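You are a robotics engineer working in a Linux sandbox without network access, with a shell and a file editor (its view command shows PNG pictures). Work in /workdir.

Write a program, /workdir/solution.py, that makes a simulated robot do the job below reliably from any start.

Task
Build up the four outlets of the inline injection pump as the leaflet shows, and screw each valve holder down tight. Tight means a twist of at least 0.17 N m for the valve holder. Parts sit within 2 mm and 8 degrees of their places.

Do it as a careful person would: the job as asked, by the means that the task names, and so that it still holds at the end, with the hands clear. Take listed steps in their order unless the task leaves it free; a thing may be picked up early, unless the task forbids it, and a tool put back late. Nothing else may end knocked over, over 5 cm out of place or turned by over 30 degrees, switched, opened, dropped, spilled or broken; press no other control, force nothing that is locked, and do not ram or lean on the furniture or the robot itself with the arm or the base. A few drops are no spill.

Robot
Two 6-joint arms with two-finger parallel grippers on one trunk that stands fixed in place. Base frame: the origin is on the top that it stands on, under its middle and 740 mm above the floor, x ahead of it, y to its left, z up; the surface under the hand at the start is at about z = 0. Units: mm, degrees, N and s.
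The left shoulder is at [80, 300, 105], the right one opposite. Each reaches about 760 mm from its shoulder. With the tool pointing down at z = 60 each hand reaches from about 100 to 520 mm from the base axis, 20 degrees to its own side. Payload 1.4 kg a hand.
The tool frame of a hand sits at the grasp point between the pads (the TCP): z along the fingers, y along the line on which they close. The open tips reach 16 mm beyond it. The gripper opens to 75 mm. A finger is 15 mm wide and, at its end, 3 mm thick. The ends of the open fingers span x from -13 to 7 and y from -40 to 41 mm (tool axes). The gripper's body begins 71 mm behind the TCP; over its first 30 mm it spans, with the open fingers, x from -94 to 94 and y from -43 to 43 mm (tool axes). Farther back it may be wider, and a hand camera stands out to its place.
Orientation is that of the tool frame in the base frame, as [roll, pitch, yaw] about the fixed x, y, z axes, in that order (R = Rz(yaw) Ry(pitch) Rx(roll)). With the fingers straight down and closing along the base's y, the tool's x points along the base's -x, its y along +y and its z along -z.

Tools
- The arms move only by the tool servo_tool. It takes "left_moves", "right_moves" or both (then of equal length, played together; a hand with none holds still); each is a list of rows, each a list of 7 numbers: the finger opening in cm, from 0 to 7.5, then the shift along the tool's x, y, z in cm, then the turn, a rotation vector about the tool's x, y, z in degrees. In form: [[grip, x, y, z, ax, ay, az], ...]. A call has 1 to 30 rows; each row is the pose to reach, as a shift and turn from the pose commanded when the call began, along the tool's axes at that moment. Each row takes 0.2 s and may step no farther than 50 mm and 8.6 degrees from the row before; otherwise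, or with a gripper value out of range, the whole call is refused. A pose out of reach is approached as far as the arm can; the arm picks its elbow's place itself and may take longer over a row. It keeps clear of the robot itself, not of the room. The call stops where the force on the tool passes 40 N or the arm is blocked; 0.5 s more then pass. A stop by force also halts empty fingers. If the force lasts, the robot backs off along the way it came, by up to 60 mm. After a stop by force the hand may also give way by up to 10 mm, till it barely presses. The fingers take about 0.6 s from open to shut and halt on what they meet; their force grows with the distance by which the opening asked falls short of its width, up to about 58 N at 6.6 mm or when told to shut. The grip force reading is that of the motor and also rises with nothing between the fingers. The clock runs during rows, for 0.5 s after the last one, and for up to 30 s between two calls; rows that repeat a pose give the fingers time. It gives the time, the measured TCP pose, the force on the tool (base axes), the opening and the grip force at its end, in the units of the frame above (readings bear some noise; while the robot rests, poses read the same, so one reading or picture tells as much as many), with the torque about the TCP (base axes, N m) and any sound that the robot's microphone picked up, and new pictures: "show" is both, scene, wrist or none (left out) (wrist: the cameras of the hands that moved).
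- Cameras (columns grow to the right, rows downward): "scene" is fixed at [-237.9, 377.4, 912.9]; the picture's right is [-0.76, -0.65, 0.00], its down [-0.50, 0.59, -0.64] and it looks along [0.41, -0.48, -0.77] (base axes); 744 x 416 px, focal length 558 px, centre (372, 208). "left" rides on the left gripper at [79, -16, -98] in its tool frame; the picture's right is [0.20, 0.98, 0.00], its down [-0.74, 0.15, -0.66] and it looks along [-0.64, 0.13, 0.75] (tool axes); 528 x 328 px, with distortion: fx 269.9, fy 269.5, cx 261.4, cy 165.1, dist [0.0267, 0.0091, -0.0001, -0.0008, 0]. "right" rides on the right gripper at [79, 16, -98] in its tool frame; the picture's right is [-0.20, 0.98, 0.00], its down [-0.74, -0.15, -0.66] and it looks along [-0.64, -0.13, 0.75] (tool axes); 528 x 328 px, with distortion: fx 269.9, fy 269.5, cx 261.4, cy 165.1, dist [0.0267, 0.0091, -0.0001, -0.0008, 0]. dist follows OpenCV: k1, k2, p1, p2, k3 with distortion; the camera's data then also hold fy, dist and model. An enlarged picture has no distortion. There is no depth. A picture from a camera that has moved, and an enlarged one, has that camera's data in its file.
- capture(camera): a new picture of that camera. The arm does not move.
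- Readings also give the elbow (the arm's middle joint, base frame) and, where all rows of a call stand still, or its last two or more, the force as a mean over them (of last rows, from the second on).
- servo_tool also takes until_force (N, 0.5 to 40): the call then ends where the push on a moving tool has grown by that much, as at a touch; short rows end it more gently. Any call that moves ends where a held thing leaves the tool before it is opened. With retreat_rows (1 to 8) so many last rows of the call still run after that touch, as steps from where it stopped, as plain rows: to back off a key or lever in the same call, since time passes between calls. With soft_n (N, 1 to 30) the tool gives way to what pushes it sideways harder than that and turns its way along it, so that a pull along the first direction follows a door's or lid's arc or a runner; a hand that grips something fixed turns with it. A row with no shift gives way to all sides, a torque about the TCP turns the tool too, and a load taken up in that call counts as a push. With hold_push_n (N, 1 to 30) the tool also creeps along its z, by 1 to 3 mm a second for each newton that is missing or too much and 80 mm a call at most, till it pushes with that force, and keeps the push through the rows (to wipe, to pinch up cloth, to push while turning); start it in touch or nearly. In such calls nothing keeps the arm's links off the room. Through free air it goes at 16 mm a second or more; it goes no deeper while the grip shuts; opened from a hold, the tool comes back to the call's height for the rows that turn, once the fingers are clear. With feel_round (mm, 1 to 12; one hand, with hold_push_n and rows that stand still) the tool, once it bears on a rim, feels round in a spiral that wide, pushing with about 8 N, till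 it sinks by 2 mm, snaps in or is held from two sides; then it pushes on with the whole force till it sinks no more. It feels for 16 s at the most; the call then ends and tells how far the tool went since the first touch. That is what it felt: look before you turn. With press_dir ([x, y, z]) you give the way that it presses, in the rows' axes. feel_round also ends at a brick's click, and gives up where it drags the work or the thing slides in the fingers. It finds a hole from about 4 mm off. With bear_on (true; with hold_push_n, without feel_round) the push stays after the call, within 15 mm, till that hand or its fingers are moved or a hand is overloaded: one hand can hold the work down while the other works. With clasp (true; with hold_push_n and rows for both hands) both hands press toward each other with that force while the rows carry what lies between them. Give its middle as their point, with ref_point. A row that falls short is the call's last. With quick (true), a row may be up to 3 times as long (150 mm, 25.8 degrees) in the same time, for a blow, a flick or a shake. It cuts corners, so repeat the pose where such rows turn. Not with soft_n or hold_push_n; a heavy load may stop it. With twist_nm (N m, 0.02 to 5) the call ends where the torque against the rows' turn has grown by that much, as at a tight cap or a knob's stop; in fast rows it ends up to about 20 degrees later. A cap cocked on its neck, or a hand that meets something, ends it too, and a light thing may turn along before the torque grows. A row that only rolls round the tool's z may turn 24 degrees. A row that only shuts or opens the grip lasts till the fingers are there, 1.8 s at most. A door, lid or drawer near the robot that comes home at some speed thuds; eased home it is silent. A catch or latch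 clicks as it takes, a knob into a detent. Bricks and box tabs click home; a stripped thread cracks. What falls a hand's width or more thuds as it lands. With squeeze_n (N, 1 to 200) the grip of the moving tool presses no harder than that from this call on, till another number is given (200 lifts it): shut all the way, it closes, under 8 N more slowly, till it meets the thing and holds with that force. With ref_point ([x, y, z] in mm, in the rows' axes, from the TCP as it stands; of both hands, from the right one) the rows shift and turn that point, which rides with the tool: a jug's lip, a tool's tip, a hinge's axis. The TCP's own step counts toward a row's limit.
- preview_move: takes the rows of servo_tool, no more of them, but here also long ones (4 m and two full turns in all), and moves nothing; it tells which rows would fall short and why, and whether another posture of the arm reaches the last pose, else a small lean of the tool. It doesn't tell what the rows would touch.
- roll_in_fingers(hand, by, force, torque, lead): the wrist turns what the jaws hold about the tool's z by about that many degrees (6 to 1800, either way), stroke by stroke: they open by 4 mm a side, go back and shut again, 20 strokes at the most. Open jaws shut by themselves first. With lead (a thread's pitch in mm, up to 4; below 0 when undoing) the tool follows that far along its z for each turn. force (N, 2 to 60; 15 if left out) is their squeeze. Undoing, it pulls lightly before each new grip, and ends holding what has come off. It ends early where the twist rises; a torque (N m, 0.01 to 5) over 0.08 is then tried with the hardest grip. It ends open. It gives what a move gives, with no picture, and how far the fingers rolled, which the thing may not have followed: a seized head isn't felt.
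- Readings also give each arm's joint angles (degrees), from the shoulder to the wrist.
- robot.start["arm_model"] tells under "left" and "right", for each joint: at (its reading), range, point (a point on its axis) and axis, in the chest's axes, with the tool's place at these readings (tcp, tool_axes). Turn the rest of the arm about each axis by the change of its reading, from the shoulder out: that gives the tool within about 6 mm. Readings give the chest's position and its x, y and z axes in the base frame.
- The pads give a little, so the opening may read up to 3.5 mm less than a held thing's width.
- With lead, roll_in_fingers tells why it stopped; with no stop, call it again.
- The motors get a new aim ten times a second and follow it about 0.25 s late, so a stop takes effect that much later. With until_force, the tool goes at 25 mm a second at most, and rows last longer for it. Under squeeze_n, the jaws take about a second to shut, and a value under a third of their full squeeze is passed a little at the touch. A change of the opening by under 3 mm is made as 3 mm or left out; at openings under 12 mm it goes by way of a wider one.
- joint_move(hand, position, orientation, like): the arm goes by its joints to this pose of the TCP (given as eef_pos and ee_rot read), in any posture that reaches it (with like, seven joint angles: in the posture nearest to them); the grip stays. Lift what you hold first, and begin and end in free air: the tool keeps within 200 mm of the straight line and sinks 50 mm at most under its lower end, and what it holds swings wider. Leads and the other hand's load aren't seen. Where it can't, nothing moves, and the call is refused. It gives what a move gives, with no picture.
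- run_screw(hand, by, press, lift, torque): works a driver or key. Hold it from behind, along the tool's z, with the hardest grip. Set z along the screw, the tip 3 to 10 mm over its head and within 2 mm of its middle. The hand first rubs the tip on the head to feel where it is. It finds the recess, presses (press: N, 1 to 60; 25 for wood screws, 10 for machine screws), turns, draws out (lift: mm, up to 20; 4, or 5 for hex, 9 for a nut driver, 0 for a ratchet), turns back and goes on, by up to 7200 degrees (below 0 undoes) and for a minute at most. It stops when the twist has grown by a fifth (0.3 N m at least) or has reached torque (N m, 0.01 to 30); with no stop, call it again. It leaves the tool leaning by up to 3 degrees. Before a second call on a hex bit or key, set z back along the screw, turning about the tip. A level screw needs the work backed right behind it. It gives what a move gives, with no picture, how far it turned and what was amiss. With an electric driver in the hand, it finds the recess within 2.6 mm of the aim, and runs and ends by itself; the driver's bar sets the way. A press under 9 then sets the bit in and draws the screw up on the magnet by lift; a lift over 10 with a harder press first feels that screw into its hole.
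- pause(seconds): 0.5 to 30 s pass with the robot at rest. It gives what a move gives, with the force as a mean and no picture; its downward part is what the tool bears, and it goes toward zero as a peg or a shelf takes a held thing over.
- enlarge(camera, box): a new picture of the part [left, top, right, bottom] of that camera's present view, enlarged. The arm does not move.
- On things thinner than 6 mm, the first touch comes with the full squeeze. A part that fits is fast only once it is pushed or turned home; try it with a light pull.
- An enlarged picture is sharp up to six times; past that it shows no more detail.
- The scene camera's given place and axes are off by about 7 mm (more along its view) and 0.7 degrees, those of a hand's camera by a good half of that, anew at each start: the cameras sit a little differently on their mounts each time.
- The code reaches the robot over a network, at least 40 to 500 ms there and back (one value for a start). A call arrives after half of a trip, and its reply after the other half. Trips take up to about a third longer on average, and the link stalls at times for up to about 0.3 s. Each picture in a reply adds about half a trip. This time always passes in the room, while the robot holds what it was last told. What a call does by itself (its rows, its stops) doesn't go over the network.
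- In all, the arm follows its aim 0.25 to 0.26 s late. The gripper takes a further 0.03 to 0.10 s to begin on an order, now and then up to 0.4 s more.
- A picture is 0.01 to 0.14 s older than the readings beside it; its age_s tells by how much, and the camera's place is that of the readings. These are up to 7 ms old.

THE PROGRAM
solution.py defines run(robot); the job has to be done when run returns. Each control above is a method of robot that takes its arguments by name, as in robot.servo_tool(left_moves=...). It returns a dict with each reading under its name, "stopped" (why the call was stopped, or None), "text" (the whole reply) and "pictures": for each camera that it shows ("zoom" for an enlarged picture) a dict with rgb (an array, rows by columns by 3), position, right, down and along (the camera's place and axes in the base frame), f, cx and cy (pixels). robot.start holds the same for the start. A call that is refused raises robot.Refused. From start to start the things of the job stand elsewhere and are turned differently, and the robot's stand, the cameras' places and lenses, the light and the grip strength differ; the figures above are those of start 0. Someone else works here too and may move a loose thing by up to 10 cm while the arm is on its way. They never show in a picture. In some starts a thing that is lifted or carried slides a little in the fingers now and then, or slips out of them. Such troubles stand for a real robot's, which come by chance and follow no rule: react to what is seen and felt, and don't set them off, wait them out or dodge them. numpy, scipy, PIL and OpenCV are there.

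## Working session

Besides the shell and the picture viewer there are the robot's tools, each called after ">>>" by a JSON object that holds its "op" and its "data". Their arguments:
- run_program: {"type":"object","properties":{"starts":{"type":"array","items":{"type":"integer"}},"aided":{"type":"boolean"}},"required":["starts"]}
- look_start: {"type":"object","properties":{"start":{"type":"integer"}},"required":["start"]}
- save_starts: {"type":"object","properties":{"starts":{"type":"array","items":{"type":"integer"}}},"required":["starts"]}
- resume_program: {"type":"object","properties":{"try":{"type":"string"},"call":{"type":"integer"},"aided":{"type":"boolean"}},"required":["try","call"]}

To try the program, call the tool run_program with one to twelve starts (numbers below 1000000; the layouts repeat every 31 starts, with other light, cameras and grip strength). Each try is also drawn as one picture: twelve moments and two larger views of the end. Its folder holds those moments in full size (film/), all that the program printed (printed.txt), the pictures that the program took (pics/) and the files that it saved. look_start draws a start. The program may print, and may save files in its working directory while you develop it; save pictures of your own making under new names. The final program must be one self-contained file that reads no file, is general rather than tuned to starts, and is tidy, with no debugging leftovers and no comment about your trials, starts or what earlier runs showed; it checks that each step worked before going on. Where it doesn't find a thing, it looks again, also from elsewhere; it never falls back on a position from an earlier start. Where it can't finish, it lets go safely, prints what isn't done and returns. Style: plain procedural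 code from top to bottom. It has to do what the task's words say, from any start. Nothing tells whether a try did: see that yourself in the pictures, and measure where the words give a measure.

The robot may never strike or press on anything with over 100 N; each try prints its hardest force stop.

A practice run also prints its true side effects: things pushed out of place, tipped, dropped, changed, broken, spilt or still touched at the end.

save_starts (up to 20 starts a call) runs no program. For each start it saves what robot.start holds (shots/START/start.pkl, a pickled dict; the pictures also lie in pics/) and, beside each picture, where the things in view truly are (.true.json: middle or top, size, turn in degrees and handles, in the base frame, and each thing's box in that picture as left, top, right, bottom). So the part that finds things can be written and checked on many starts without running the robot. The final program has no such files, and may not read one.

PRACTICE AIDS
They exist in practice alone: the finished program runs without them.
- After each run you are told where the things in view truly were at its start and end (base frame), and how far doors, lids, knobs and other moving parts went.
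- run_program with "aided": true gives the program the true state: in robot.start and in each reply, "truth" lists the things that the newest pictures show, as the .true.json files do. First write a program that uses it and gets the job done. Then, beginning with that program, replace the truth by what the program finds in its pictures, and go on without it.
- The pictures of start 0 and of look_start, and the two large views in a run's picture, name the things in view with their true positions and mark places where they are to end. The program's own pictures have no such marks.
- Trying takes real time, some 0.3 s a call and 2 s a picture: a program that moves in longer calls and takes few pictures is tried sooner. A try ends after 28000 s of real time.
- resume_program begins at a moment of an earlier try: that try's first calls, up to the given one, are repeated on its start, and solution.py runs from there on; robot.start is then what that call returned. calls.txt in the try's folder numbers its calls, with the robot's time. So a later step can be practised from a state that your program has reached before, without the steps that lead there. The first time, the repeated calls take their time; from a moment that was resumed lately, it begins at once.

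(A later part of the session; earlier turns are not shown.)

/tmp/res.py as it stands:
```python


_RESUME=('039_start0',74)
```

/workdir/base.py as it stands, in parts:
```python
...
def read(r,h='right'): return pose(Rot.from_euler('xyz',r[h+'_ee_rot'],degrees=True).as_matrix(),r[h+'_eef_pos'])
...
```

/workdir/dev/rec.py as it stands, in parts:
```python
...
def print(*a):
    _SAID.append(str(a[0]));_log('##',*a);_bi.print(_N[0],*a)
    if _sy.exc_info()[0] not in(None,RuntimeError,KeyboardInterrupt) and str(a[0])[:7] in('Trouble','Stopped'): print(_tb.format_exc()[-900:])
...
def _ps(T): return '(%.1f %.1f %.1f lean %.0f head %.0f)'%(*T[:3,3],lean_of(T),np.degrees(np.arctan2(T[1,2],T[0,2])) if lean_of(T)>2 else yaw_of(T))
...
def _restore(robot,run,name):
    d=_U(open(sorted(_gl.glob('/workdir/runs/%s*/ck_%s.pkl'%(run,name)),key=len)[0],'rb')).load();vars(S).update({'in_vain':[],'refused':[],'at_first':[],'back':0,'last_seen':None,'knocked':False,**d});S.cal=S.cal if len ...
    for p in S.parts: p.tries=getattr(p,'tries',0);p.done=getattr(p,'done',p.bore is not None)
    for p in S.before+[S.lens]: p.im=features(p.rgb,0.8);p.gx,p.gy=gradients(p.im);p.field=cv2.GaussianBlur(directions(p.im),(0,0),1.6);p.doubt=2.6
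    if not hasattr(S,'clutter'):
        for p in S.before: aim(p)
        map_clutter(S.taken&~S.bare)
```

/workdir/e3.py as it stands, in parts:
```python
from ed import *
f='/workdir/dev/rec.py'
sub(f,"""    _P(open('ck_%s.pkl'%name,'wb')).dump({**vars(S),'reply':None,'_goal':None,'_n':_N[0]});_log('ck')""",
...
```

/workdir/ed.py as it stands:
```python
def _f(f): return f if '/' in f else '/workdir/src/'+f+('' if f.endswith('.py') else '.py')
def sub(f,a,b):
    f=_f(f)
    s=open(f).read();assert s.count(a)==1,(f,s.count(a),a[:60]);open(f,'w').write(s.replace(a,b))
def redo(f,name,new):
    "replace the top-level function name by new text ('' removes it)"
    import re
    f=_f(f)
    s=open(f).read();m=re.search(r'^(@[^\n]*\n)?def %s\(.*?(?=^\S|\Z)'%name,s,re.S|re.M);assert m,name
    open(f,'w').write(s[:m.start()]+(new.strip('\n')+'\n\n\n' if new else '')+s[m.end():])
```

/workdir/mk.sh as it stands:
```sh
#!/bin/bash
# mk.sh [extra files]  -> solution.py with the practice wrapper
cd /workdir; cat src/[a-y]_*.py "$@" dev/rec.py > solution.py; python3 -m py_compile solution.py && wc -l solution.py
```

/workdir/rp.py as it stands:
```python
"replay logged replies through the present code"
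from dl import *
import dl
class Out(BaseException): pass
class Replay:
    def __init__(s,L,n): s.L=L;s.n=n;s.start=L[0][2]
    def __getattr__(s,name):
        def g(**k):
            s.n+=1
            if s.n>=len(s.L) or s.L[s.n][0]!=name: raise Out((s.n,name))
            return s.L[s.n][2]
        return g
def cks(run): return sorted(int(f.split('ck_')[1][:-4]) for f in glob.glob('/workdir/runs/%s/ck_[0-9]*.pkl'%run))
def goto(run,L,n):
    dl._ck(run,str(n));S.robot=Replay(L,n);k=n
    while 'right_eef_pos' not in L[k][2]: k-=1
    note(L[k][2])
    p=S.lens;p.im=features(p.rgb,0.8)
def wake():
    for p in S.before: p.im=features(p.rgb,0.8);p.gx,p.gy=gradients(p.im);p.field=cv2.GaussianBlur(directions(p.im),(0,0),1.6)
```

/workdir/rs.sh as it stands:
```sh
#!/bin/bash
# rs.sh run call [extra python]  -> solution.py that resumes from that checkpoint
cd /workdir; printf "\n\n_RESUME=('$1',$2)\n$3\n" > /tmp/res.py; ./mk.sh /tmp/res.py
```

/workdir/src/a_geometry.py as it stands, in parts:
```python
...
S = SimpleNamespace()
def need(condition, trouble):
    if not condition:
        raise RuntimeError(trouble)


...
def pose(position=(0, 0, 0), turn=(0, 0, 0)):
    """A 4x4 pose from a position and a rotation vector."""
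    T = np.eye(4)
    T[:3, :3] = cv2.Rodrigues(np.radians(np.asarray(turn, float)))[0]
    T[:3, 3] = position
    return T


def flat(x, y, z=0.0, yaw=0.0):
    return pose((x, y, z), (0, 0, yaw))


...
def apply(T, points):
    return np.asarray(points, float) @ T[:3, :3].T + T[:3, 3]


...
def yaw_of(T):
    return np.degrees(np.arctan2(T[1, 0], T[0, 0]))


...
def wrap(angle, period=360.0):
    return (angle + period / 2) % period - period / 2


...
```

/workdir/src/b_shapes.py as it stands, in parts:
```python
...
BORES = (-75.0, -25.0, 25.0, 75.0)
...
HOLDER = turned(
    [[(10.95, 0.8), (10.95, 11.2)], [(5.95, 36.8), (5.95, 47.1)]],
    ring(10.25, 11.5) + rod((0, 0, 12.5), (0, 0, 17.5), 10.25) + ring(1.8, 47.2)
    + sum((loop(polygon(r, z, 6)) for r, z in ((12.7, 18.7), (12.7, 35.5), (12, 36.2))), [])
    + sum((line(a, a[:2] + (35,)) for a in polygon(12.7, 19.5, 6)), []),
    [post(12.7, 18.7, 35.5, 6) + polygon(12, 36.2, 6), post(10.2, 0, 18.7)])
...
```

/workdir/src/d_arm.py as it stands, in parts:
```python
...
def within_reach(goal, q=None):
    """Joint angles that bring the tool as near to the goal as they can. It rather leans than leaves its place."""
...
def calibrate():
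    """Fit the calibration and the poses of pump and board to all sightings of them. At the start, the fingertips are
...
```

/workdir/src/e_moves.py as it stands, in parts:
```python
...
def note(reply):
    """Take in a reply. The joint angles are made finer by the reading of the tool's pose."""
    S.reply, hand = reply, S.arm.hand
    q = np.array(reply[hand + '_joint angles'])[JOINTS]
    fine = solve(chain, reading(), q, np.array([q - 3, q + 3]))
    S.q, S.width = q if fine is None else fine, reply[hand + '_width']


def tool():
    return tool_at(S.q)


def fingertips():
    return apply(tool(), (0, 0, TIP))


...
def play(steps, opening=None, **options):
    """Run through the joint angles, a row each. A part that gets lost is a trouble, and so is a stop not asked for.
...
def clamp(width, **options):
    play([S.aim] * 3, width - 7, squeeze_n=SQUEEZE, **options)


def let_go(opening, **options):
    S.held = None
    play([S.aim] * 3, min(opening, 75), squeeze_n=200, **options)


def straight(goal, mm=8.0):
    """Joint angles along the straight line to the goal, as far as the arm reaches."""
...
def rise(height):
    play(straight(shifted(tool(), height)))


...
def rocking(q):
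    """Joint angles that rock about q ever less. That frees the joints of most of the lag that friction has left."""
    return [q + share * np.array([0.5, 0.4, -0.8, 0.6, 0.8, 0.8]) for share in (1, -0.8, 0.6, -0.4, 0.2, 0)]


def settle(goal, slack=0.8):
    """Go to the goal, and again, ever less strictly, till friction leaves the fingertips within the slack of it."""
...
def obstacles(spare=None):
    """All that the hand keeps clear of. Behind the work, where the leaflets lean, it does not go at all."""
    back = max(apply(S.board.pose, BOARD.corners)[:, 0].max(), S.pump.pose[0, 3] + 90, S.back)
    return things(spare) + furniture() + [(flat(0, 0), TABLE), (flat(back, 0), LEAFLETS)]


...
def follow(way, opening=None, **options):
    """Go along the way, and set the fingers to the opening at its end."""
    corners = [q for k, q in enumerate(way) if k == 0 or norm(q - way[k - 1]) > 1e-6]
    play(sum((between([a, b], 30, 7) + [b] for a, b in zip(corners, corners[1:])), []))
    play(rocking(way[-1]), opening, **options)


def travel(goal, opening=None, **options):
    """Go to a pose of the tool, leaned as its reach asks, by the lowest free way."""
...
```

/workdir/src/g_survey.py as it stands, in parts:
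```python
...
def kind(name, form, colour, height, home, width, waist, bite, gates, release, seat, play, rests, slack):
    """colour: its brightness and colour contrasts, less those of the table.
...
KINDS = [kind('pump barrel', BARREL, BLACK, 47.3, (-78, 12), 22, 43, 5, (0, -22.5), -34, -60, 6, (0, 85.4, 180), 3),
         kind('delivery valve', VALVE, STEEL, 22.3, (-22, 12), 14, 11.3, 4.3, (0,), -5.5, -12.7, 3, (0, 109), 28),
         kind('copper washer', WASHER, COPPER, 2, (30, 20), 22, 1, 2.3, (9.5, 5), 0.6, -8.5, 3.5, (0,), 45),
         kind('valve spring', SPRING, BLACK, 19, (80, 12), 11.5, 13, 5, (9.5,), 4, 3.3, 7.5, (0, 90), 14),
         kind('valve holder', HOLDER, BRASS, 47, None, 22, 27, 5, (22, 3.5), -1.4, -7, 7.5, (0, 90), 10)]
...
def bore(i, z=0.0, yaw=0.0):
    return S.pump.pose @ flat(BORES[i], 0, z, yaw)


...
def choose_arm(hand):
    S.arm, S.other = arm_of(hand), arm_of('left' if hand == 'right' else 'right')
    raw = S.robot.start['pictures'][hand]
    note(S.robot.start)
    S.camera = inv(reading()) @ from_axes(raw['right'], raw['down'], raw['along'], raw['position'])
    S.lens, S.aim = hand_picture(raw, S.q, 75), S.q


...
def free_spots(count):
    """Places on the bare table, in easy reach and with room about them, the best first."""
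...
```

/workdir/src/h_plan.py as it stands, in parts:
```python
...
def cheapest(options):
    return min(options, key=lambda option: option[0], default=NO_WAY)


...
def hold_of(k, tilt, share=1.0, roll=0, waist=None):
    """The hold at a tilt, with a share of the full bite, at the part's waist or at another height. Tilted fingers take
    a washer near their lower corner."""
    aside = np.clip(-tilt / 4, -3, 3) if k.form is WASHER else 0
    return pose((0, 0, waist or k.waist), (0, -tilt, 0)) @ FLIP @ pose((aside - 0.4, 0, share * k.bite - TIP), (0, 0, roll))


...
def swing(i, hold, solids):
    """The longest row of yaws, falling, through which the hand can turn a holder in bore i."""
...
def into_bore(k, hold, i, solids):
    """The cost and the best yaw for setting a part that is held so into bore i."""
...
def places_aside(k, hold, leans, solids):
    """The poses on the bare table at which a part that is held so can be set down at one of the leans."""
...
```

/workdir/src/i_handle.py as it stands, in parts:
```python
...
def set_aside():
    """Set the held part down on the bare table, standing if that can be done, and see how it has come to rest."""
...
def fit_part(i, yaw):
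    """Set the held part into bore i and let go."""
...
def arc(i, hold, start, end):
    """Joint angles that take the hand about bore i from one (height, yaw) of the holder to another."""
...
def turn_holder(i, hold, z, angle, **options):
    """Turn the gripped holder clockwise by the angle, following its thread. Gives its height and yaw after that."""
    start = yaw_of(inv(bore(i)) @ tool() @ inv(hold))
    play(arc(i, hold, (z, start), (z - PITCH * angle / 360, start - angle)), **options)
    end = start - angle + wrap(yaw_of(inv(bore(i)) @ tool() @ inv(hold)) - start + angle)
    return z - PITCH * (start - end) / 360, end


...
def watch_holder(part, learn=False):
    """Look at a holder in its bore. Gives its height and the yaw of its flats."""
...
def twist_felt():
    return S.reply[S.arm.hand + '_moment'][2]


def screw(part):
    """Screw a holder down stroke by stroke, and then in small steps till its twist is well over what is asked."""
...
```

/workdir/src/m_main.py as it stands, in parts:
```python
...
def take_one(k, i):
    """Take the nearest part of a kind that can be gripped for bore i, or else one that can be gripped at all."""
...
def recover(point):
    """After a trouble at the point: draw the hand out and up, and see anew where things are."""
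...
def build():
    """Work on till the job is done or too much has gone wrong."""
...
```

```bash
cd /workdir && cat > e_tmp.py <<'E'
from ed import *
redo('i_handle','screw','''def screw(part):
    """Screw a holder down stroke by stroke, and then in small steps till its twist is well over what is asked."""
    i, k, solids = part.bore, part.kind, obstacles(part)
    holds = [hold_of(k, tilt) for tilt in (0, 4, 8, 12, 16, 20, 25)]
    _, hold, yaws = cheapest((n - min(len(yaws), 19), hold, yaws)
                             for n, hold in enumerate(holds) for yaws in [swing(i, hold, solids)])
    need(len(yaws) > 8, f'the hand cannot turn a holder in bore {i + 1}')

    def farthest_back(flats):
        return yaws[0] + 2 - (yaws[0] + 2 - flats) % 60

    z, flats = part.place[2, 3], yaw_of(part.place)
    now = inv(bore(i, z)) @ tool() @ inv(hold)
    if norm(apply(now, (0, 0, k.waist)) - (0, 0, k.waist)) > 8 or S.width < 30:
        now = flat(0, 0, 0, farthest_back(flats))
        travel(bore(i, z + 32, yaw_of(now)) @ hold, 33, show='wrist')
        z, flats = watch_holder(part)
    play(straight(bore(i, z, yaw_of(now)) @ hold))
    for stroke in range(40):
        now = yaws[0] - 130 + wrap(yaw_of(inv(bore(i)) @ tool() @ inv(hold)) - yaws[0] + 130)
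        back, wary = arc(i, hold, (z, now), (z, farthest_back(flats))), stroke % 5 == 0 or stroke == 1
        play(back + rocking(back[-1]), show='wrist' if wary else 'none')
        if wary:
            z, flats = watch_holder(part, learn=True)
            settle(bore(i, z, farthest_back(flats)) @ hold, 1.5)
        clamp(k.width)
        start, idle = farthest_back(flats), twist_felt()
        z, flats = turn_holder(i, hold, z, min(180, start - yaws[-1]), twist_nm=0.3)
        while S.reply['stopped'] or twist_felt() - idle > 0.12:
            flats = flats + 360 * round((start - 90 - flats) / 360)
            part.done = z < k.seat + 1.5 and twist_felt() - idle > 0.34
            if part.done or flats < yaws[-1] or S.width > k.width + 1:
                break
            z, flats = turn_holder(i, hold, z, 5)
        let_go(33)
        part.place = flat(BORES[i], 0, z, flats)
        if part.done:
            rise(35)
            return calibrate()
    raise RuntimeError(f'the valve holder in bore {i + 1} does not get tight')
''')
E
python3 e_tmp.py; cat dev/scan.py | head -40; ls runs/044_start8/ck_* | head -30 | tr '\n' ' '; head -40 runs/044_start8/detail.txt | cut -c1-150 | grep -v locate; cat runs/044_start8/printed.txt
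```

```text
_LIMIT=3000
def _resumed():
    k=KINDS[4];H=[p for p in S.parts if p.kind is k];S.fix=np.eye(4);out=[]
    for part in H:
        P=pose_of(part)
        if norm(P[:2,3]-foot_of(S.arm)[:2])>125: continue
        sets=[obstacles(part),[(T,f) for T,f in obstacles() if f is not HOLDER]];sets.append(sets[1]+[(S.pump.pose,CROWN)])
        _log('holder',_ps(P))
        for waist,width in ((43.5,12),(27,22)):
            play([S.aim]*4,opening_for(k,width))
            points=np.vstack([hand_points(opening_for(k,width)),hand_points(width-2)[:48]])
            for tilt in sorted(TILTS[:27]):
                hold=hold_of(k,tilt,0.6,0,waist);row=''
                for yaw in range(0,360,10):
                    T=flat(*P[:3,3],yaw)@hold
                    c=[cost_of(T,(1,15),points,s) for s in sets[1:2]]
                    if c[0]==np.inf: row+='.';continue
                    S.refused=[]
                    if not permitted(T,opening_for(k,width)): row+='x';continue
                    c=[cost_of(T,(1,15),points,s)<np.inf for s in (sets[0],sets[2])]
                    row+='#' if all(c) else 'N' if c[0] else 'C' if c[1] else 'o'
                _log('%3d %4d'%(width,tilt),row)
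runs/044_start8/ck_1004.pkl runs/044_start8/ck_1061.pkl runs/044_start8/ck_1101.pkl runs/044_start8/ck_113.pkl runs/044_start8/ck_1150.pkl runs/044_start8/ck_153.pkl runs/044_start8/ck_157.pkl runs/044_start8/ck_190.pkl runs/044_start8/ck_194.pkl runs/044_start8/ck_231.pkl runs/044_start8/ck_235.pkl runs/044_start8/ck_273.pkl runs/044_start8/ck_277.pkl runs/044_start8/ck_309.pkl runs/044_start8/ck_314.pkl runs/044_start8/ck_343.pkl runs/044_start8/ck_347.pkl runs/044_start8/ck_383.pkl runs/044_start8/ck_387.pkl runs/044_start8/ck_418.pkl runs/044_start8/ck_422.pkl runs/044_start8/ck_465.pkl runs/044_start8/ck_470.pkl runs/044_start8/ck_502.pkl runs/044_start8/ck_507.pkl runs/044_start8/ck_550.pkl runs/044_start8/ck_554.pkl runs/044_start8/ck_596.pkl runs/044_start8/ck_600.pkl runs/044_start8/ck_631.pkl   54 ck
  54   examine [ 120. -485.   26.]
  63     identify valve holder (117.8 -486.5 -0.2 lean 1 head 1) 0.75 cpu 3.5
  63 examined [ 120. -485.   26.] ('valve holder', '(117.8 -486.5 -0.2 lean 1 head 1)', None)
  63 ck
  63   examine [ 155. -625.   26.]
  73     identify valve holder (152.2 -626.4 0.4 lean 0 head 10) 0.75 cpu 3.1
  73 examined [ 155. -625.   26.] ('valve holder', '(152.2 -626.4 0.4 lean 0 head 10)', None)
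  73 ck
  73   examine [ 175. -565.    8.]
  83     identify valve holder (179.6 -563.1 -0.1 lean 0 head -4) 0.73 cpu 2.8
  83 examined [ 175. -565.    8.] ('valve holder', '(179.6 -563.1 -0.1 lean 0 head -4)', None)
  83 ck
  83   examine [265.  40.  26.]
  93     identify valve holder (264.3 60.0 12.6 lean 90 head -89) 0.32 cpu 3.4
  93 examined [265.  40.  26.] None
  93 ck
  93   examine [185.  10.   8.]
 103     identify valve holder (180.0 14.9 -0.1 lean 0 head 19) 0.17 cpu 3.0
 103 examined [185.  10.   8.] None
 103 ck
 103   examine [ 130. -560.   26.]
 113     identify valve holder (130.8 -562.6 0.3 lean 1 head 42) 0.75 cpu 2.8
 113 examined [ 130. -560.   26.] ('valve holder', '(130.8 -562.6 0.3 lean 1 head 42)', None)
 113   searched 15 cpu 30.3 missing []
 113 survey [ 0.  -0.1 -1.   0.6  2.6  0.7 -0.   0.1  0.3  0.3  0.7  0.  -0.7 -0.1 -0.3 -0.2  0.2  0.1  4.9  7.5  0.6  0.2 -0.7] (272.5 -539.4 125.7 l
 113 ck
 115 PLAN pump barrel bore 3 (277.4 -196.5 11.7 lean 0 head -81) ('tilt', 12, 'yaw', 100, 22) cpu 3.3
 119     watch [ 0.   0.1  0.   0.3 -0.1 -0.1] 0.92 288 err [ -4.1   0.9 -19.5   0.1   0.2  -0.1]
 124     watch [-0.   0.1  0.   0.2 -0.1  0.2] 0.91 288 err [ 0.3 -1.   0.5  0.2 -0.   0.2]
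1153 clock 2080.8 pics 444 real s 2908 cpu 180
```

```bash
cd /workdir && cat > dev/s1.py <<'E'


_LIMIT=4000;_TROUBLES=12
def _until(done):
    global advance
    real=advance
    advance=lambda: not done() and real()
    build();advance=real
def _drop(k,lean,h,spot=0,head=None):
    take_one(k,1)
    P=next(places_aside(k,S.hold,(0,),obstacles()))
    T=pose(free_spots(4)[spot]+(0,0,h+k.height/2))@flat(0,0,0,yaw_of(P) if head is None else head)@pose(turn=(0,-lean,0))@pose((0,0,-k.height/2))
    travel(T@S.hold);p=fingertips();let_go(45);S.last_seen=np.r_[p[:2],5];print('dropped',k.name,p.round());recover(p)
def _resumed():
    n=lambda:sum(p.done for p in S.parts)
    S.board.pose=S.board.pose@flat(50,-40,0,12)
    _until(lambda:n()>=1);print('board',_ps(S.board.pose))
    _drop(KINDS[0],25,6)
    _until(lambda:n()>=2)
    S.pump.pose=S.pump.pose@flat(30,40,0,-8);S.table.pose=S.table.pose
    _until(lambda:n()>=3);print('pump',_ps(S.pump.pose))
    _drop(KINDS[0],-20,8,1)
    _until(lambda:n()>=4)
    _drop(KINDS[1],35,14,0)
    _until(lambda:n()>=8)
E
./rs.sh 044_start8 113 "$(cat dev/s1.py)"
```

```text
2214 solution.py
```

>>> {"op": "resume_program", "data": {"try": "044_start8", "call": 113}}

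```text
start 8: the program ran to its end; ended at 522 s after 139 calls; force stops 0; side effects: none; picture: runs/045_start8/film.png
truly, at the start (base frame, mm): pump barrel middle [277.0, -198.0, 36.0], turned -81.0 degrees; delivery valve middle [286.0, -253.0, 23.0], turned -81.0 degrees; copper washer middle [294.0, -305.0, 21.0], turned -81.0 degrees; pump barrel middle [321.0, -191.0, 36.0], turned -81.0 degrees; delivery valve middle [330.0, -246.0, 23.0], turned -81.0 degrees; copper washer middle [339.0, -297.0, 21.0], turned -81.0 degrees; valve spring middle [347.0, -347.0, 22.0], turned -81.0 degrees; pump barrel middle [366.0, -184.0, 36.0], turned -81.0 degrees; delivery valve middle [375.0, -239.0, 23.0], turned -81.0 degrees; copper washer middle [383.0, -290.0, 21.0], turned -81.0 degrees; valve spring middle [391.0, -339.0, 22.0], turned -81.0 degrees; pump barrel middle [410.0, -176.0, 36.0], turned -81.0 degrees; delivery valve middle [419.0, -232.0, 23.0], turned -81.0 degrees; copper washer middle [427.0, -283.0, 21.0], turned -81.0 degrees; valve spring middle [436.0, -332.0, 22.0], turned -81.0 degrees; valve holder middle [121.0, -490.0, 24.0], turned -88.0 degrees
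truly, at the end (base frame, mm): pump barrel middle [277.0, -198.0, 36.0], turned -81.0 degrees; delivery valve middle [286.0, -253.0, 23.0], turned -81.0 degrees; copper washer middle [294.0, -305.0, 21.0], turned -81.0 degrees; pump barrel middle [321.0, -191.0, 36.0], turned -81.0 degrees; delivery valve middle [330.0, -246.0, 23.0], turned -81.0 degrees; copper washer middle [339.0, -297.0, 21.0], turned -81.0 degrees; valve spring middle [347.0, -347.0, 22.0], turned -81.0 degrees; pump barrel middle [366.0, -184.0, 36.0], turned -81.0 degrees; delivery valve middle [375.0, -239.0, 23.0], turned -81.0 degrees; copper washer middle [383.0, -290.0, 21.0], turned -81.0 degrees; valve spring middle [391.0, -339.0, 22.0], turned -81.0 degrees; pump barrel middle [410.0, -176.0, 36.0], turned -81.0 degrees; delivery valve middle [419.0, -232.0, 23.0], turned -81.0 degrees; copper washer middle [427.0, -283.0, 21.0], turned -81.0 degrees; valve spring middle [436.0, -332.0, 22.0], turned -81.0 degrees; valve holder middle [121.0, -490.0, 24.0], turned -88.0 degrees
~~~~^^
  File "solution.py", line 1087, in scene_pictures
    h, w = S.robot.start['pictures']['scene']['rgb'].shape[:2]
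           ~~~~~~~~~~~~~~~~~~~~~~~~~^^^^^^^^^
KeyError: 'scene'

192 Trouble: the parts board is not where it was.
206 Trouble: 'scene'.
206 Traceback (most recent call last):
  File "solution.py", line 2053, in build
    recover(trouble_at)
    ~~~~~~~^^^^^^^^^^^^
  File "solution.py", line 2147, in g
    try: r=f(*a,**k)
           ~^^^^^^^^
  File "solution.py", line 2038, in recover
    find_again(anchor)
    ~~~~~~~~~~^^^^^^^^
  File "solution.py", line 1163, in find_again
    spot(overviews(anchor) + scene_pictures(), anchor, anchor.pose[:3, 3], (130, 130), yaws)
                             ~~~~~~~~~~~~~~^^
  File "solution.py", line 1087, in scene_pictures
    h, w = S.robot.start['pictures']['scene']['rgb'].shape[:2]
           ~~~~~~~~~~~~~~~~~~~~~~~~~^^^^^^^^^
KeyError: 'scene'

212 Trouble: the parts board is not where it was.
226 Trouble: 'scene'.
226 Traceback (most recent call last):
  File "solution.py", line 2053, in build
    recover(trouble_at)
    ~~~~~~~^^^^^^^^^^^^
  File "solution.py", line 2147, in g
    try: r=f(*a,**k)
           ~^^^^^^^^
  File "solution.py", line 2038, in recover
    find_again(anchor)
    ~~~~~~~~~~^^^^^^^^
  File "solution.py", line 1163, in find_again
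    spot(overviews(anchor) + scene_pictures(), anchor, anchor.pose[:3, 3], (130, 130), yaws)
                             ~~~~~~~~~~~~~~^^
  File "solution.py", line 1087, in scene_pictures
    h, w = S.robot.start['pictures']['scene']['rgb'].shape[:2]
           ~~~~~~~~~~~~~~~~~~~~~~~~~^^^^^^^^^
KeyError: 'scene'

232 Trouble: the parts board is not where it was.
246 Trouble: 'scene'.
246 Traceback (most recent call last):
  File "solution.py", line 2053, in build
    recover(trouble_at)
    ~~~~~~~^^^^^^^^^^^^
  File "solution.py", line 2147, in g
    try: r=f(*a,**k)
           ~^^^^^^^^
  File "solution.py", line 2038, in recover
    find_again(anchor)
    ~~~~~~~~~~^^^^^^^^
  File "solution.py", line 1163, in find_again
    spot(overviews(anchor) + scene_pictures(), anchor, anchor.pose[:3, 3], (130, 130), yaws)
                             ~~~~~~~~~~~~~~^^
  File "solution.py", line 1087, in scene_pictures
    h, w = S.robot.start['pictures']['scene']['rgb'].shape[:2]
           ~~~~~~~~~~~~~~~~~~~~~~~~~^^^^^^^^^
KeyError: 'scene'

252 Trouble: the parts board is not where it was.
252 dev limit
252 clock 521.3 pics 39 real s 256 cpu 46
```

```bash
cd /workdir && python3 - <<'E'
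s=open('dev/rec.py').read()
s=s.replace("S.robot=robot;note(robot.start);","S.robot=robot;note(robot.start);robot.start={**robot.start,'pictures':{'scene':{'rgb':np.zeros((416,744,3))}}};")
open('dev/rec.py','w').write(s)
E
./rs.sh 044_start8 113 "$(cat dev/s1.py)"
```

```text
2214 solution.py
```

>>> {"op": "resume_program", "data": {"try": "044_start8", "call": 113}}

```text
start 8: the program ran to its end; ended at 453 s after 104 calls; force stops 0; side effects: none; picture: runs/046_start8/film.png
truly, at the start (base frame, mm): pump barrel middle [277.0, -198.0, 36.0], turned -81.0 degrees; delivery valve middle [286.0, -253.0, 23.0], turned -81.0 degrees; copper washer middle [294.0, -305.0, 21.0], turned -81.0 degrees; pump barrel middle [321.0, -191.0, 36.0], turned -81.0 degrees; delivery valve middle [330.0, -246.0, 23.0], turned -81.0 degrees; copper washer middle [339.0, -297.0, 21.0], turned -81.0 degrees; valve spring middle [347.0, -347.0, 22.0], turned -81.0 degrees; pump barrel middle [366.0, -184.0, 36.0], turned -81.0 degrees; delivery valve middle [375.0, -239.0, 23.0], turned -81.0 degrees; copper washer middle [383.0, -290.0, 21.0], turned -81.0 degrees; valve spring middle [391.0, -339.0, 22.0], turned -81.0 degrees; pump barrel middle [410.0, -176.0, 36.0], turned -81.0 degrees; delivery valve middle [419.0, -232.0, 23.0], turned -81.0 degrees; copper washer middle [427.0, -283.0, 21.0], turned -81.0 degrees; valve spring middle [436.0, -332.0, 22.0], turned -81.0 degrees; valve holder middle [121.0, -490.0, 24.0], turned -88.0 degrees
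truly, at the end (base frame, mm): pump barrel middle [275.0, -615.0, 89.0], turned -131.0 degrees; delivery valve middle [286.0, -253.0, 23.0], turned -81.0 degrees; copper washer middle [294.0, -305.0, 21.0], turned -81.0 degrees; pump barrel middle [322.0, -191.0, 36.0], turned -82.0 degrees; delivery valve middle [330.0, -246.0, 23.0], turned -81.0 degrees; copper washer middle [339.0, -297.0, 21.0], turned -81.0 degrees; valve spring middle [347.0, -347.0, 22.0], turned -81.0 degrees; pump barrel middle [366.0, -184.0, 36.0], turned -81.0 degrees; delivery valve middle [375.0, -239.0, 23.0], turned -81.0 degrees; copper washer middle [383.0, -290.0, 21.0], turned -81.0 degrees; valve spring middle [391.0, -339.0, 22.0], turned -81.0 degrees; pump barrel middle [410.0, -176.0, 36.0], turned -81.0 degrees; delivery valve middle [419.0, -232.0, 23.0], turned -81.0 degrees; copper washer middle [427.0, -283.0, 21.0], turned -81.0 degrees; valve spring middle [436.0, -332.0, 22.0], turned -81.0 degrees; valve holder middle [121.0, -490.0, 24.0], turned -88.0 degrees
123 Trouble: the parts board is not where it was.
201 board (356.0 -263.3 -0.2 lean 0 head -81)
217 back (most recent call last):
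  File "solution.py", line 2183, in run
    if '_resumed' in globals(): _resumed()
                                ~~~~~~~~^^
  File "solution.py", line 2104, in _resumed
    _drop(KINDS[0],25,6)
    ~~~~~^^^^^^^^^^^^^^^
  File "solution.py", line 2096, in _drop
    take_one(k,1)
    ~~~~~~~~^^^^^
  File "solution.py", line 2001, in take_one
    return take(part, *grip)
  File "solution.py", line 2147, in g
    try: r=f(*a,**k)
           ~^^^^^^^^
  File "solution.py", line 1507, in take
    rise(36 if k.form is BARREL else 15)
    ~~~~^^^^^^^^^^^^^^^^^^^^^^^^^^^^^^^^
  File "solution.py", line 701, in rise
    play(straight(shifted(tool(), height)))
    ~~~~^^^^^^^^^^^^^^^^^^^^^^^^^^^^^^^^^^^
  File "solution.py", line 657, in play
    raise RuntimeError(f'a {name} has slipped out of the fingers')
RuntimeError: a pump barrel has slipped out of the fingers

217 clock 452.5 pics 41 real s 202 cpu 24
```

```bash
cd /workdir && python3 - <<'E'
s=open('dev/s1.py').read()
s=s.replace("def _resumed():","""_drop0=_drop
def _drop(*a):
    for _ in range(3):
        try: return _drop0(*a)
        except RuntimeError as e:
            print('in drop',e)
            try: recover(fingertips())
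            except RuntimeError as e: print('in recover',e)
def _resumed():""").replace("    S.board.pose=S.board.pose@flat(50,-40,0,12)\n    _until(lambda:n()>=1);print('board',_ps(S.board.pose))\n","")
open('dev/s1.py','w').write(s)
E
ls runs/046_start8/ck_*; grep -v "locate" runs/046_start8/detail.txt | cut -c1-140 | head -50; ./rs.sh 046_start8 197 "$(cat dev/s1.py)"
```

```text
runs/046_start8/ck_113.pkl
runs/046_start8/ck_123.pkl
runs/046_start8/ck_154.pkl
runs/046_start8/ck_197.pkl
 113 ck
 119 PLAN pump barrel bore 3 (233.3 -269.8 11.7 lean 0 head -69) ('tilt', 12, 'yaw', 50, 22) cpu 4.2
 123 ## Trouble: the parts board is not where it was.
 123 ck
 123 RECOVER [ 234. -270.   70.]
 154 ck
 156 PLAN pump barrel bore 3 (277.3 -196.2 11.7 lean 0 head -81) ('tilt', 12, 'yaw', 90, 22) cpu 3.8
 160     watch [-0.   0.1  0.   0.3 -0.1 -0. ] 0.92 286 err [ -5.1   0.  -19.6   0.    0.1   0. ]
 165     watch [-0.1  0.1  0.   0.2  0.1  0.2] 0.91 286 err [-0.3  0.6  0.2 -0.2 -0.  -0. ]
 167     watch [ 0.  -0.1 -0.  -0.1  0.1  0.7] 0.85 186 err [-0.3 -0.1  0.3 -0.1 -0.2  0.2]
 168   taken [-0.6 -0.1  0.2 -0.2  0.3  0.9] 21.1
 178     foot [ 0.7 -0.5  2.9] held [ 0.1 -0.1  0.  -1.  -0.3 -0. ] 0.74 [-0.4, -0.1, -1.0] 21.1
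 184     foot [-0.6 -0.5  3.2] held [ 0.2 -0.1 -0.  -1.  -0.3 -0. ] 0.76 [0.0, 0.5, -0.4] 21.1
 186     foot [-1.5 -1.1 -4.6] held [-0.1 -0.   0.2 -0.7 -0.  -0. ] 0.77 [1.3, -1.1, 0.4] 21.1
 192     foot [ -0.2   0.2 -20.1] held [-0.3  0.   0.4 -0.7  0.1 -0. ] 0.73 [0.2, -1.2, -0.7] 21.1
 194     foot [ -0.9  -0.2 -27.8] held [-0.3 -0.   0.4 -0.8  0.1 -0. ] 0.73 [2.1, -1.1, 0.6] 21.1
 197 ck
 201     sits [-0.  -0.1  0.2  0.3 -0.2  0. ] 0.9 136
 201   SITS pump barrel 3 clock 425.1
 201 ## board (356.0 -263.3 -0.2 lean 0 head -81)
 201 PLAN pump barrel bore 1 (322.0 -189.6 11.8 lean 0 head -81) ('tilt', 8, 'yaw', 100, 22) cpu 2.5
 207     watch [ 0.   0.1  0.   0.3 -0.2 -0. ] 0.92 288 err [ -2.1  -0.6 -18.6   0.3   0.    0.1]
 214     watch [ 0.   0.1  0.   0.2 -0.1  4.2] 0.9 288 err [ 0.1 -0.6  0.3  0.2  0.2 -0.1]
 216     watch [-0.1  0.   0.   0.3  0.1  0.6] 0.85 182 err [ 0.4 -0.   0.   0.9  0.3  4. ]
 217    [stopped: stopped in row 5 (right hand): the held thing left the tool; the commanded pose is now the measured one]
 217 ## back (most recent call last):
  File "solution.py", line 2183, in run
    if '_resumed' in globals(): _resumed()
                                ~~~~~~~~^^
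  File "solution.py", line 2104, in _resumed
    _drop(KINDS[0],25,6)
    ~~~~~^^^^^^^^^^^^^^^
  File "solution.py", line 2096, in _drop
    take_one(k,1)
    ~~~~~~~~^^^^^
  File "solution.py", line 2001, in take_one
    return take(part, *grip)
  File "solution.py", line 2147, in g
    try: r=f(*a,**k)
           ~^^^^^^^^
  File "solution.py", line 1507, in take
    rise(36 if k.form is BARREL else 15)
    ~~~~^^^^^^^^^^^^^^^^^^^^^^^^^^^^^^^^
  File "solution.py", line 701, in rise
    play(straight(shifted(tool(), height)))
    ~~~~^^^^^^^^^^^^^^^^^^^^^^^^^^^^^^^^^^^
  File "solution.py", line 657, in play
    raise RuntimeError(f'a {name} has slipped out of the fingers')
RuntimeError: a pump barrel has slipped out of the fingers

2220 solution.py
```

>>> {"op": "resume_program", "data": {"try": "046_start8", "call": 197}}

```text
start 8: the program ran to its end; ended at 765 s after 287 calls; force stops 0; side effects: ip barrel1 is still touched; picture: runs/047_start8/film.png
truly, at the start (base frame, mm): pump barrel middle [277.0, -198.0, 36.0], turned -81.0 degrees; delivery valve middle [286.0, -253.0, 23.0], turned -81.0 degrees; copper washer middle [294.0, -305.0, 21.0], turned -81.0 degrees; pump barrel middle [321.0, -191.0, 36.0], turned -81.0 degrees; delivery valve middle [330.0, -246.0, 23.0], turned -81.0 degrees; copper washer middle [339.0, -297.0, 21.0], turned -81.0 degrees; valve spring middle [347.0, -347.0, 22.0], turned -81.0 degrees; pump barrel middle [366.0, -184.0, 36.0], turned -81.0 degrees; delivery valve middle [375.0, -239.0, 23.0], turned -81.0 degrees; copper washer middle [383.0, -290.0, 21.0], turned -81.0 degrees; valve spring middle [391.0, -339.0, 22.0], turned -81.0 degrees; pump barrel middle [410.0, -176.0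, 36.0], turned -81.0 degrees; delivery valve middle [419.0, -232.0, 23.0], turned -81.0 degrees; copper washer middle [427.0, -283.0, 21.0], turned -81.0 degrees; valve spring middle [436.0, -332.0, 22.0], turned -81.0 degrees; valve holder middle [121.0, -490.0, 24.0], turned -88.0 degrees
truly, at the end (base frame, mm): pump barrel middle [275.0, -615.0, 89.0], turned -131.0 degrees; delivery valve middle [286.0, -253.0, 23.0], turned -81.0 degrees; copper washer middle [294.0, -305.0, 21.0], turned -81.0 degrees; pump barrel middle [175.0, -91.0, 46.0], turned 69.0 degrees; delivery valve middle [330.0, -246.0, 23.0], turned -81.0 degrees; copper washer middle [339.0, -297.0, 21.0], turned -81.0 degrees; valve spring middle [347.0, -347.0, 22.0], turned -81.0 degrees; pump barrel middle [275.0, -565.0, 89.0], turned -130.0 degrees; delivery valve middle [375.0, -239.0, 23.0], turned -81.0 degrees; copper washer middle [383.0, -290.0, 21.0], turned -81.0 degrees; valve spring middle [391.0, -339.0, 22.0], turned -81.0 degrees; pump barrel middle [275.0, -515.0, 89.0], turned -117.0 degrees; delivery valve middle [419.0, -232.0, 23.0], turned -81.0 degrees; copper washer middle [427.0, -283.0, 21.0], turned -81.0 degrees; valve spring middle [436.0, -332.0, 22.0], turned -81.0 degrees; valve holder middle [121.0, -490.0, 24.0], turned -88.0 degrees
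218 dropped pump barrel [160. -82.  42.]
229 examined [160. -82.   5.] ('pump barrel', '(154.3 -80.1 8.0 lean 85 head -20)', None)
299 Trouble: the pump is not where it was.
366 pump (272.7 -538.7 125.7 lean 0 head -91)
484 Traceback (most recent call last):
  File "solution.py", line 2189, in run
    if '_resumed' in globals(): _resumed()
                                ~~~~~~~~^^
  File "solution.py", line 2114, in _resumed
    _drop(KINDS[0],-20,8,1)
    ~~~~~^^^^^^^^^^^^^^^^^^
  File "solution.py", line 2103, in _drop
    try: return _drop0(*a)
                ~~~~~~^^^^
  File "solution.py", line 2097, in _drop
    P=next(places_aside(k,S.hold,(0,),obstacles()))
StopIteration

484 clock 764.5 pics 78 real s 466 cpu 69
```

```bash
cd /workdir && grep -v "locate\|watch\|foot" runs/047_start8/detail.txt | cut -c1-140 | sed -n 1,70p
```

```text
 197 PLAN pump barrel bore 1 (322.0 -189.6 11.8 lean 0 head -81) ('tilt', 8, 'yaw', 100, 22) cpu 2.8
 212   taken [ 0.1  0.1  0.9  0.1  0.  -0.2] 21.1
 218 ## dropped pump barrel [160. -82.  42.]
 218 ck
 218 RECOVER [160. -82.  42.]
 219 ck
 219   examine [160. -82.   5.]
 229     identify pump barrel (154.3 -80.1 8.0 lean 85 head -20) 0.72 cpu 2.1
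 229 ## examined [160. -82.   5.] ('pump barrel', '(154.3 -80.1 8.0 lean 85 head -20)', None)
 229 ck
 234     sits [-0.  -0.1  0.2  0.3 -0.2  0. ] 0.9 136
 234   SITS pump barrel 3 clock 491.5
 234 ck
 236 PLAN pump barrel bore 2 (154.3 -80.1 8.0 lean 85 head -20) None cpu 1.1
 236 PLAN pump barrel bore 2 (366.5 -182.8 11.8 lean 0 head -81) ('tilt', 12, 'yaw', 100, 22) cpu 3.7
 249   taken [-0.5  0.2  0.2  0.2  0.   4.5] 21.1
 272 ck
 276     sits [ 0.1 -0.1  0.4  0.5 -0.1 -0. ] 0.87 136
 276   SITS pump barrel 2 clock 553.6
 276 ck
 278 PLAN pump barrel bore 1 (154.5 -80.0 7.9 lean 85 head -20) None cpu 1.0
 278 PLAN pump barrel bore 1 (411.1 -176.1 11.8 lean 0 head -81) ('tilt', 12, 'yaw', 100, 22) cpu 3.3
 294   taken [-0.8  0.1  0.1  0.3  0.   0.6] 21.1
 299 ## Trouble: the pump is not where it was.
 299 ck
 299 RECOVER [ 319. -547.  171.]
 329 ck
 334     HOLD CHANGED [ 0.8 -0.4 -4.6 -0.4 -0.5 -2.7] [ 0.2 -0.3  0.3  0.2 -0.7 -0. ] 0.24
 362 ck
 366     sits [-0.   0.   0.3  0.1 -0.2  0. ] 0.91 134
 366   SITS pump barrel 1 clock 702.5
 366 ## pump (272.7 -538.7 125.7 lean 0 head -91)
 368 PLAN pump barrel bore 1 (156.3 -79.3 8.1 lean 85 head -20) None cpu 1.1
 471 PLAN pump barrel bore - (156.3 -79.3 8.1 lean 85 head -20) ('tilt', -72, 'yaw', -180, 22) cpu 24.6
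 484   taken [ 1.2 -0.1  0.2 -0.1 -0.1  0. ] 21.1
 484 ## Traceback (most recent call last):
  File "solution.py", line 2189, in run
    if '_resumed' in globals(): _resumed()
                                ~~~~~~~~^^
  File "solution.py", line 2114, in _resumed
    _drop(KINDS[0],-20,8,1)
    ~~~~~^^^^^^^^^^^^^^^^^^
  File "solution.py", line 2103, in _drop
    try: return _drop0(*a)
                ~~~~~~^^^^
  File "solution.py", line 2097, in _drop
    P=next(places_aside(k,S.hold,(0,),obstacles()))
StopIteration

 484 ## clock 764.5 pics 78 real s 466 cpu 69
```

```bash
cd /workdir && python3 - <<'E'
s=open('dev/s1.py').read()
s=s[:s.index("def _resumed")]+'''def _resumed():
    n=lambda:sum(p.done for p in S.parts)
    _until(lambda:n()>=4)
    _drop(KINDS[1],35,14,0)
    _until(lambda:n()>=8)
'''
open('dev/s1.py','w').write(s)
E
./rs.sh 047_start8 362 "$(cat dev/s1.py)"
```

```text
2215 solution.py
```

>>> {"op": "resume_program", "data": {"try": "047_start8", "call": 362}}

```text
start 8: the program ran to its end; ended at 1196 s after 510 calls; force stops 0; side effects: none; picture: runs/048_start8/film.png
truly, at the start (base frame, mm): pump barrel middle [277.0, -198.0, 36.0], turned -81.0 degrees; delivery valve middle [286.0, -253.0, 23.0], turned -81.0 degrees; copper washer middle [294.0, -305.0, 21.0], turned -81.0 degrees; pump barrel middle [321.0, -191.0, 36.0], turned -81.0 degrees; delivery valve middle [330.0, -246.0, 23.0], turned -81.0 degrees; copper washer middle [339.0, -297.0, 21.0], turned -81.0 degrees; valve spring middle [347.0, -347.0, 22.0], turned -81.0 degrees; pump barrel middle [366.0, -184.0, 36.0], turned -81.0 degrees; delivery valve middle [375.0, -239.0, 23.0], turned -81.0 degrees; copper washer middle [383.0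, -290.0, 21.0], turned -81.0 degrees; valve spring middle [391.0, -339.0, 22.0], turned -81.0 degrees; pump barrel middle [410.0, -176.0, 36.0], turned -81.0 degrees; delivery valve middle [419.0, -232.0, 23.0], turned -81.0 degrees; copper washer middle [427.0, -283.0, 21.0], turned -81.0 degrees; valve spring middle [436.0, -332.0, 22.0], turned -81.0 degrees; valve holder middle [121.0, -490.0, 24.0], turned -88.0 degrees
truly, at the end (base frame, mm): delivery valve middle [275.0, -615.0, 124.0], turned -93.0 degrees; pump barrel middle [275.0, -465.0, 89.0], turned -23.0 degrees; delivery valve middle [275.0, -565.0, 124.0], turned -69.0 degrees; copper washer middle [339.0, -297.0, 21.0], turned -81.0 degrees; delivery valve middle [275.0, -515.0, 124.0], turned -87.0 degrees; valve spring middle [391.0, -339.0, 22.0], turned -81.0 degrees; delivery valve middle [275.0, -465.0, 124.0], turned -163.0 degrees; copper washer middle [427.0, -283.0, 21.0], turned -81.0 degrees; valve spring middle [436.0, -332.0, 22.0], turned -81.0 degrees; valve holder middle [121.0, -490.0, 24.0], turned -88.0 degrees; valve holder middle [135.0, -565.0, 24.0], turned -107.0 degrees; valve holder middle [183.0, -566.0, 24.0], turned -94.0 degrees; valve holder middle [155.0, -629.0, 24.0], turned -80.0 degrees; parts board middle [356.0, -264.0, 22.0], turned -81.0 degrees; element spring middle [180.0, 125.0, 8.0], turned -90.0 degrees; fuel filter leaflet middle [594.0, 60.0, 133.0], turned -90.0 degrees
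484 set aside pump barrel -72
611 examined [155. -80.  10.] ('pump barrel', '(175.4 -74.3 8.6 lean 85 head -166)', None)
685 dropped delivery valve [154. -77.  20.]
696 examined [154. -77.   5.] ('delivery valve', '(144.8 -70.8 0.1 lean 0 head -0)', None)
872 clock 1196.0 pics 124 real s 661 cpu 73
```

```bash
cd /workdir && cat > dev/s2.py <<'E'


_LIMIT=3000;_TROUBLES=4
def make_room():
    for hand, back, aside in zip(('right','left'), ((-30, 0, 110), (-100, 0, 50)), (55, 0)):
        choose_arm(hand)
        q = within_reach(pose(back) @ tool(), S.q)
        follow([S.q, q, q - (aside, 0, 0, 0, 0, 0)])
def advance():
    for p in S.parts:
        if p.bore is not None and not p.done:
            (screw if p.kind.form is HOLDER else confirm)(p)
            return True
    i=0;stage=sum(p.bore == i for p in S.parts)
    if stage == len(KINDS):
        return False
    k = KINDS[stage]
    if not S.held:
        take_one(k, i)
    cost, yaw = into_bore(k, S.hold, i, obstacles())
    if cost < np.inf and S.held.kind is k and S.held.misses < 2:
        fit_part(i, yaw)
    else:
        set_aside();need(0,'x')
    return True
E
./mk.sh dev/s2.py
```

```text
2211 solution.py
```

>>> {"op": "run_program", "data": {"starts": [0]}}

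```text
start 0: the program ran to its end; ended at 769 s after 417 calls; force stops 0; side effects: none; picture: runs/049_start0/film.png
truly, at the start (base frame, mm): pump barrel middle [93.0, 124.0, 36.0], turned -75.0 degrees; delivery valve middle [107.0, 70.0, 23.0], turned -75.0 degrees; copper washer middle [121.0, 20.0, 21.0], turned -75.0 degrees; valve spring middle [134.0, -28.0, 22.0], turned -75.0 degrees; pump barrel middle [136.0, 136.0, 36.0], turned -75.0 degrees; delivery valve middle [151.0, 82.0, 23.0], turned -75.0 degrees; copper washer middle [165.0, 32.0, 21.0], turned -75.0 degrees; valve spring middle [178.0, -16.0, 22.0], turned -75.0 degrees; pump barrel middle [180.0, 148.0, 36.0], turned -75.0 degrees; delivery valve middle [194.0, 94.0, 23.0], turned -75.0 degrees; copper washer middle [208.0, 44.0, 21.0], turned -75.0 degrees; valve spring middle [221.0, -5.0, 22.0], turned -75.0 degrees; pump barrel middle [223.0, 160.0, 36.0], turned -75.0 degrees; delivery valve middle [238.0, 106.0, 23.0], turned -75.0 degrees; copper washer middle [251.0, 55.0, 21.0], turned -75.0 degrees; valve spring middle [264.0, 7.0, 22.0], turned -75.0 degrees
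truly, at the end (base frame, mm): pump barrel middle [136.0, 136.0, 36.0], turned -75.0 degrees; delivery valve middle [151.0, 82.0, 23.0], turned -75.0 degrees; copper washer middle [165.0, 32.0, 21.0], turned -75.0 degrees; valve spring middle [178.0, -16.0, 22.0], turned -75.0 degrees; pump barrel middle [180.0, 148.0, 36.0], turned -75.0 degrees; delivery valve middle [194.0, 94.0, 23.0], turned -75.0 degrees; copper washer middle [208.0, 44.0, 21.0], turned -75.0 degrees; valve spring middle [221.0, -5.0, 22.0], turned -75.0 degrees; delivery valve middle [238.0, 106.0, 23.0], turned -75.0 degrees; copper washer middle [251.0, 55.0, 21.0], turned -75.0 degrees; valve spring middle [264.0, 7.0, 22.0], turned -75.0 degrees; valve holder middle [88.0, -168.0, 24.0], turned -62.0 degrees; valve holder middle [225.0, -115.0, 142.0], turned -48.0 degrees; valve holder middle [138.0, -226.0, 24.0], turned -91.0 degrees; scrap tray middle [215.0, 280.0, 15.0], turned -90.0 degrees; folded grey t-shirt middle [174.0, -599.0, 29.0], turned -89.0 degrees
417 Not done: outlet 2 lacks its pump barrel, delivery valve, copper washer, valve spring, valve holder.
417 Not done: outlet 3 lacks its pump barrel, delivery valve, copper washer, valve spring, valve holder.
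417 Not done: outlet 4 lacks its pump barrel, delivery valve, copper washer, valve spring, valve holder.
417 clock 768.8 pics 150 real s 926 cpu 97
```

```bash
cd /workdir
awk 'length>120{print FILENAME":"FNR": "length": "$0}' src/*.py; cat src/*.py > /tmp/f.py; python3 -m pyflakes /tmp/f.py 2>&1 | head; python3 - <<'E'
import ast,re
s=open('/tmp/f.py').read();t=ast.parse(s)
names=[n.name for n in t.body if isinstance(n,ast.FunctionDef)]+[x.id for n in t.body if isinstance(n,ast.Assign) for tt in n.targets for x in ast.walk(tt) if isinstance(x,ast.Name)]
print([n for n in names if len(re.findall(r'\b%s\b'%n,s))<2])
at=set(re.findall(r'\bS\.(\w+)',s));print({a:len(re.findall(r'\bS\.%s\b'%a,s)) for a in at})
for f in ast.walk(t):
    if isinstance(f,ast.FunctionDef):
        st={x.id for x in ast.walk(f) if isinstance(x,ast.Name) and isinstance(x.ctx,ast.Store)}|{a.arg for a in f.args.args}
        ld={x.id for x in ast.walk(f) if isinstance(x,ast.Name) and isinstance(x.ctx,ast.Load)}
        if st-ld-{'_'}: print(f.name,st-ld-{'_'})
E
```

```text
src/b_shapes.py:174: 123:     [box(-95, -61, -90, 90, 0, 44), box(-99, 99, -94, 94, 0, 11.7)] + [box(15, 45, v - 4, v + 4, 11, 20) for v in COLUMNS],
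src/b_shapes.py:176: 121:     + sum((ring(11, 59, -78, v) + ring(11, 16, -22, v) + ring(11, 20, 30, v) + ring(6, 26, 80, v) for v in COLUMNS), []))
src/c_vision.py:146: 128:         scores = (sample(pic.field, p[..., :2] / p[..., 2:] * pic.f + pic.centre) * np.c_[x * x - y * y, 2 * x * y]).sum((1, 2))
src/c_vision.py:178: 122:     scores = np.array([sum(match(field, apply(turn, points[k]) / cell, apply(turn, ways[k]), size) for k, field in layers)
src/d_arm.py:5: 124: EXPECTED = np.r_[0.01, 1.5, 1.5, 2.5, 2.5, 2.5, 0.01, 0.5, 0.5, 0.8, 0.8, 0.01, 1, 0.5, 1, [0.4] * 3, 12, 12, 1.5, 0.3, 0.3]
src/e_moves.py:191: 121:     """Joint angles with the tool lifted from q to a height, and on the slant as far out from the arm's foot as given."""
src/e_moves.py:209: 121:         if swung < 180 and max(abs(q[0]) for q in tops) < swung or height + out and tops[0] is start and tops[1] is goal:
src/f_looks.py:127: 122:             novelty = min([1] + [0.1 + wary * angle / 70 + 1.5 * norm(unit(pic.camera[:3, 3] - point) - unit(eye - point))
src/f_looks.py:186: 121:     """See whether the held part has slid or turned in the fingers, and go by that from now on. Mostly it slides down."""
src/h_plan.py:22: 124:     return pose((0, 0, waist or k.waist), (0, -tilt, 0)) @ FLIP @ pose((aside - 0.4, 0, share * k.bite - TIP), (0, 0, roll))
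src/i_handle.py:24: 124:         T = pose((apply(align(pics[1], [(T, k.form)], things(part), 3), middle_of(k, T)) - middle_of(k, T)) * (1, 1, 0)) @ T
src/i_handle.py:244: 121:     found = max((refit(pics, part, pose_of(part) @ flat(0, 0, 0, yaw), (0.2, 0.2, 1, 0.2, 0.2, 6), (2, 1.5, 1, 0.6, 0.4))
src/j_search.py:53: 123:             a, b = (apply(T @ flat(0, 0, 0, np.degrees(np.arctan2(y, x))), p) - eye for p in (points, points + 0.1 * ways))
src/j_search.py:138: 121:         poses = [T for _, T in ranked((-score * plausible([pic], part, T), T) for score, T in matches(pic, part, point))]
src/j_search.py:150: 123:     views = views_of(point + grid((0, 0), (12, 12), 12, 4).reshape(-1, 3), 2, (165, 200, 260), things() + furniture(), 2.6)
src/j_search.py:240: 122:             views = views_of(area + np.outer(floor_under(area) + 5, (0, 0, 1)), 3, (220, 300), things()[:2] + furniture())
python3.13: No module named pyflakes
['run']
{'board': 22, 'bare': 3, 'aim': 9, 'table': 7, 'parts': 13, 'pump': 31, 'held': 31, 'barred': 7, 'clutter': 3, 'refused': 5, 'back': 4, 'knocked': 4, 'sightings': 9, 'last_seen': 6, 'cal': 9, 'other': 2, 'fix': 14, 'hold': 21, 'at_first': 2, 'lens': 3, 'width': 12, 'reply': 11, 'camera': 9, 'opening': 6, 'moved': 5, 'in_vain': 5, 'robot': 11, 'before': 4, 'q': 18, 'arm': 26, 'beige': 5}
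kind {'colour', 'seat', 'waist', 'gates', 'name', 'release', 'width', 'bite', 'home', 'rests', 'height', 'play', 'slack'}
```

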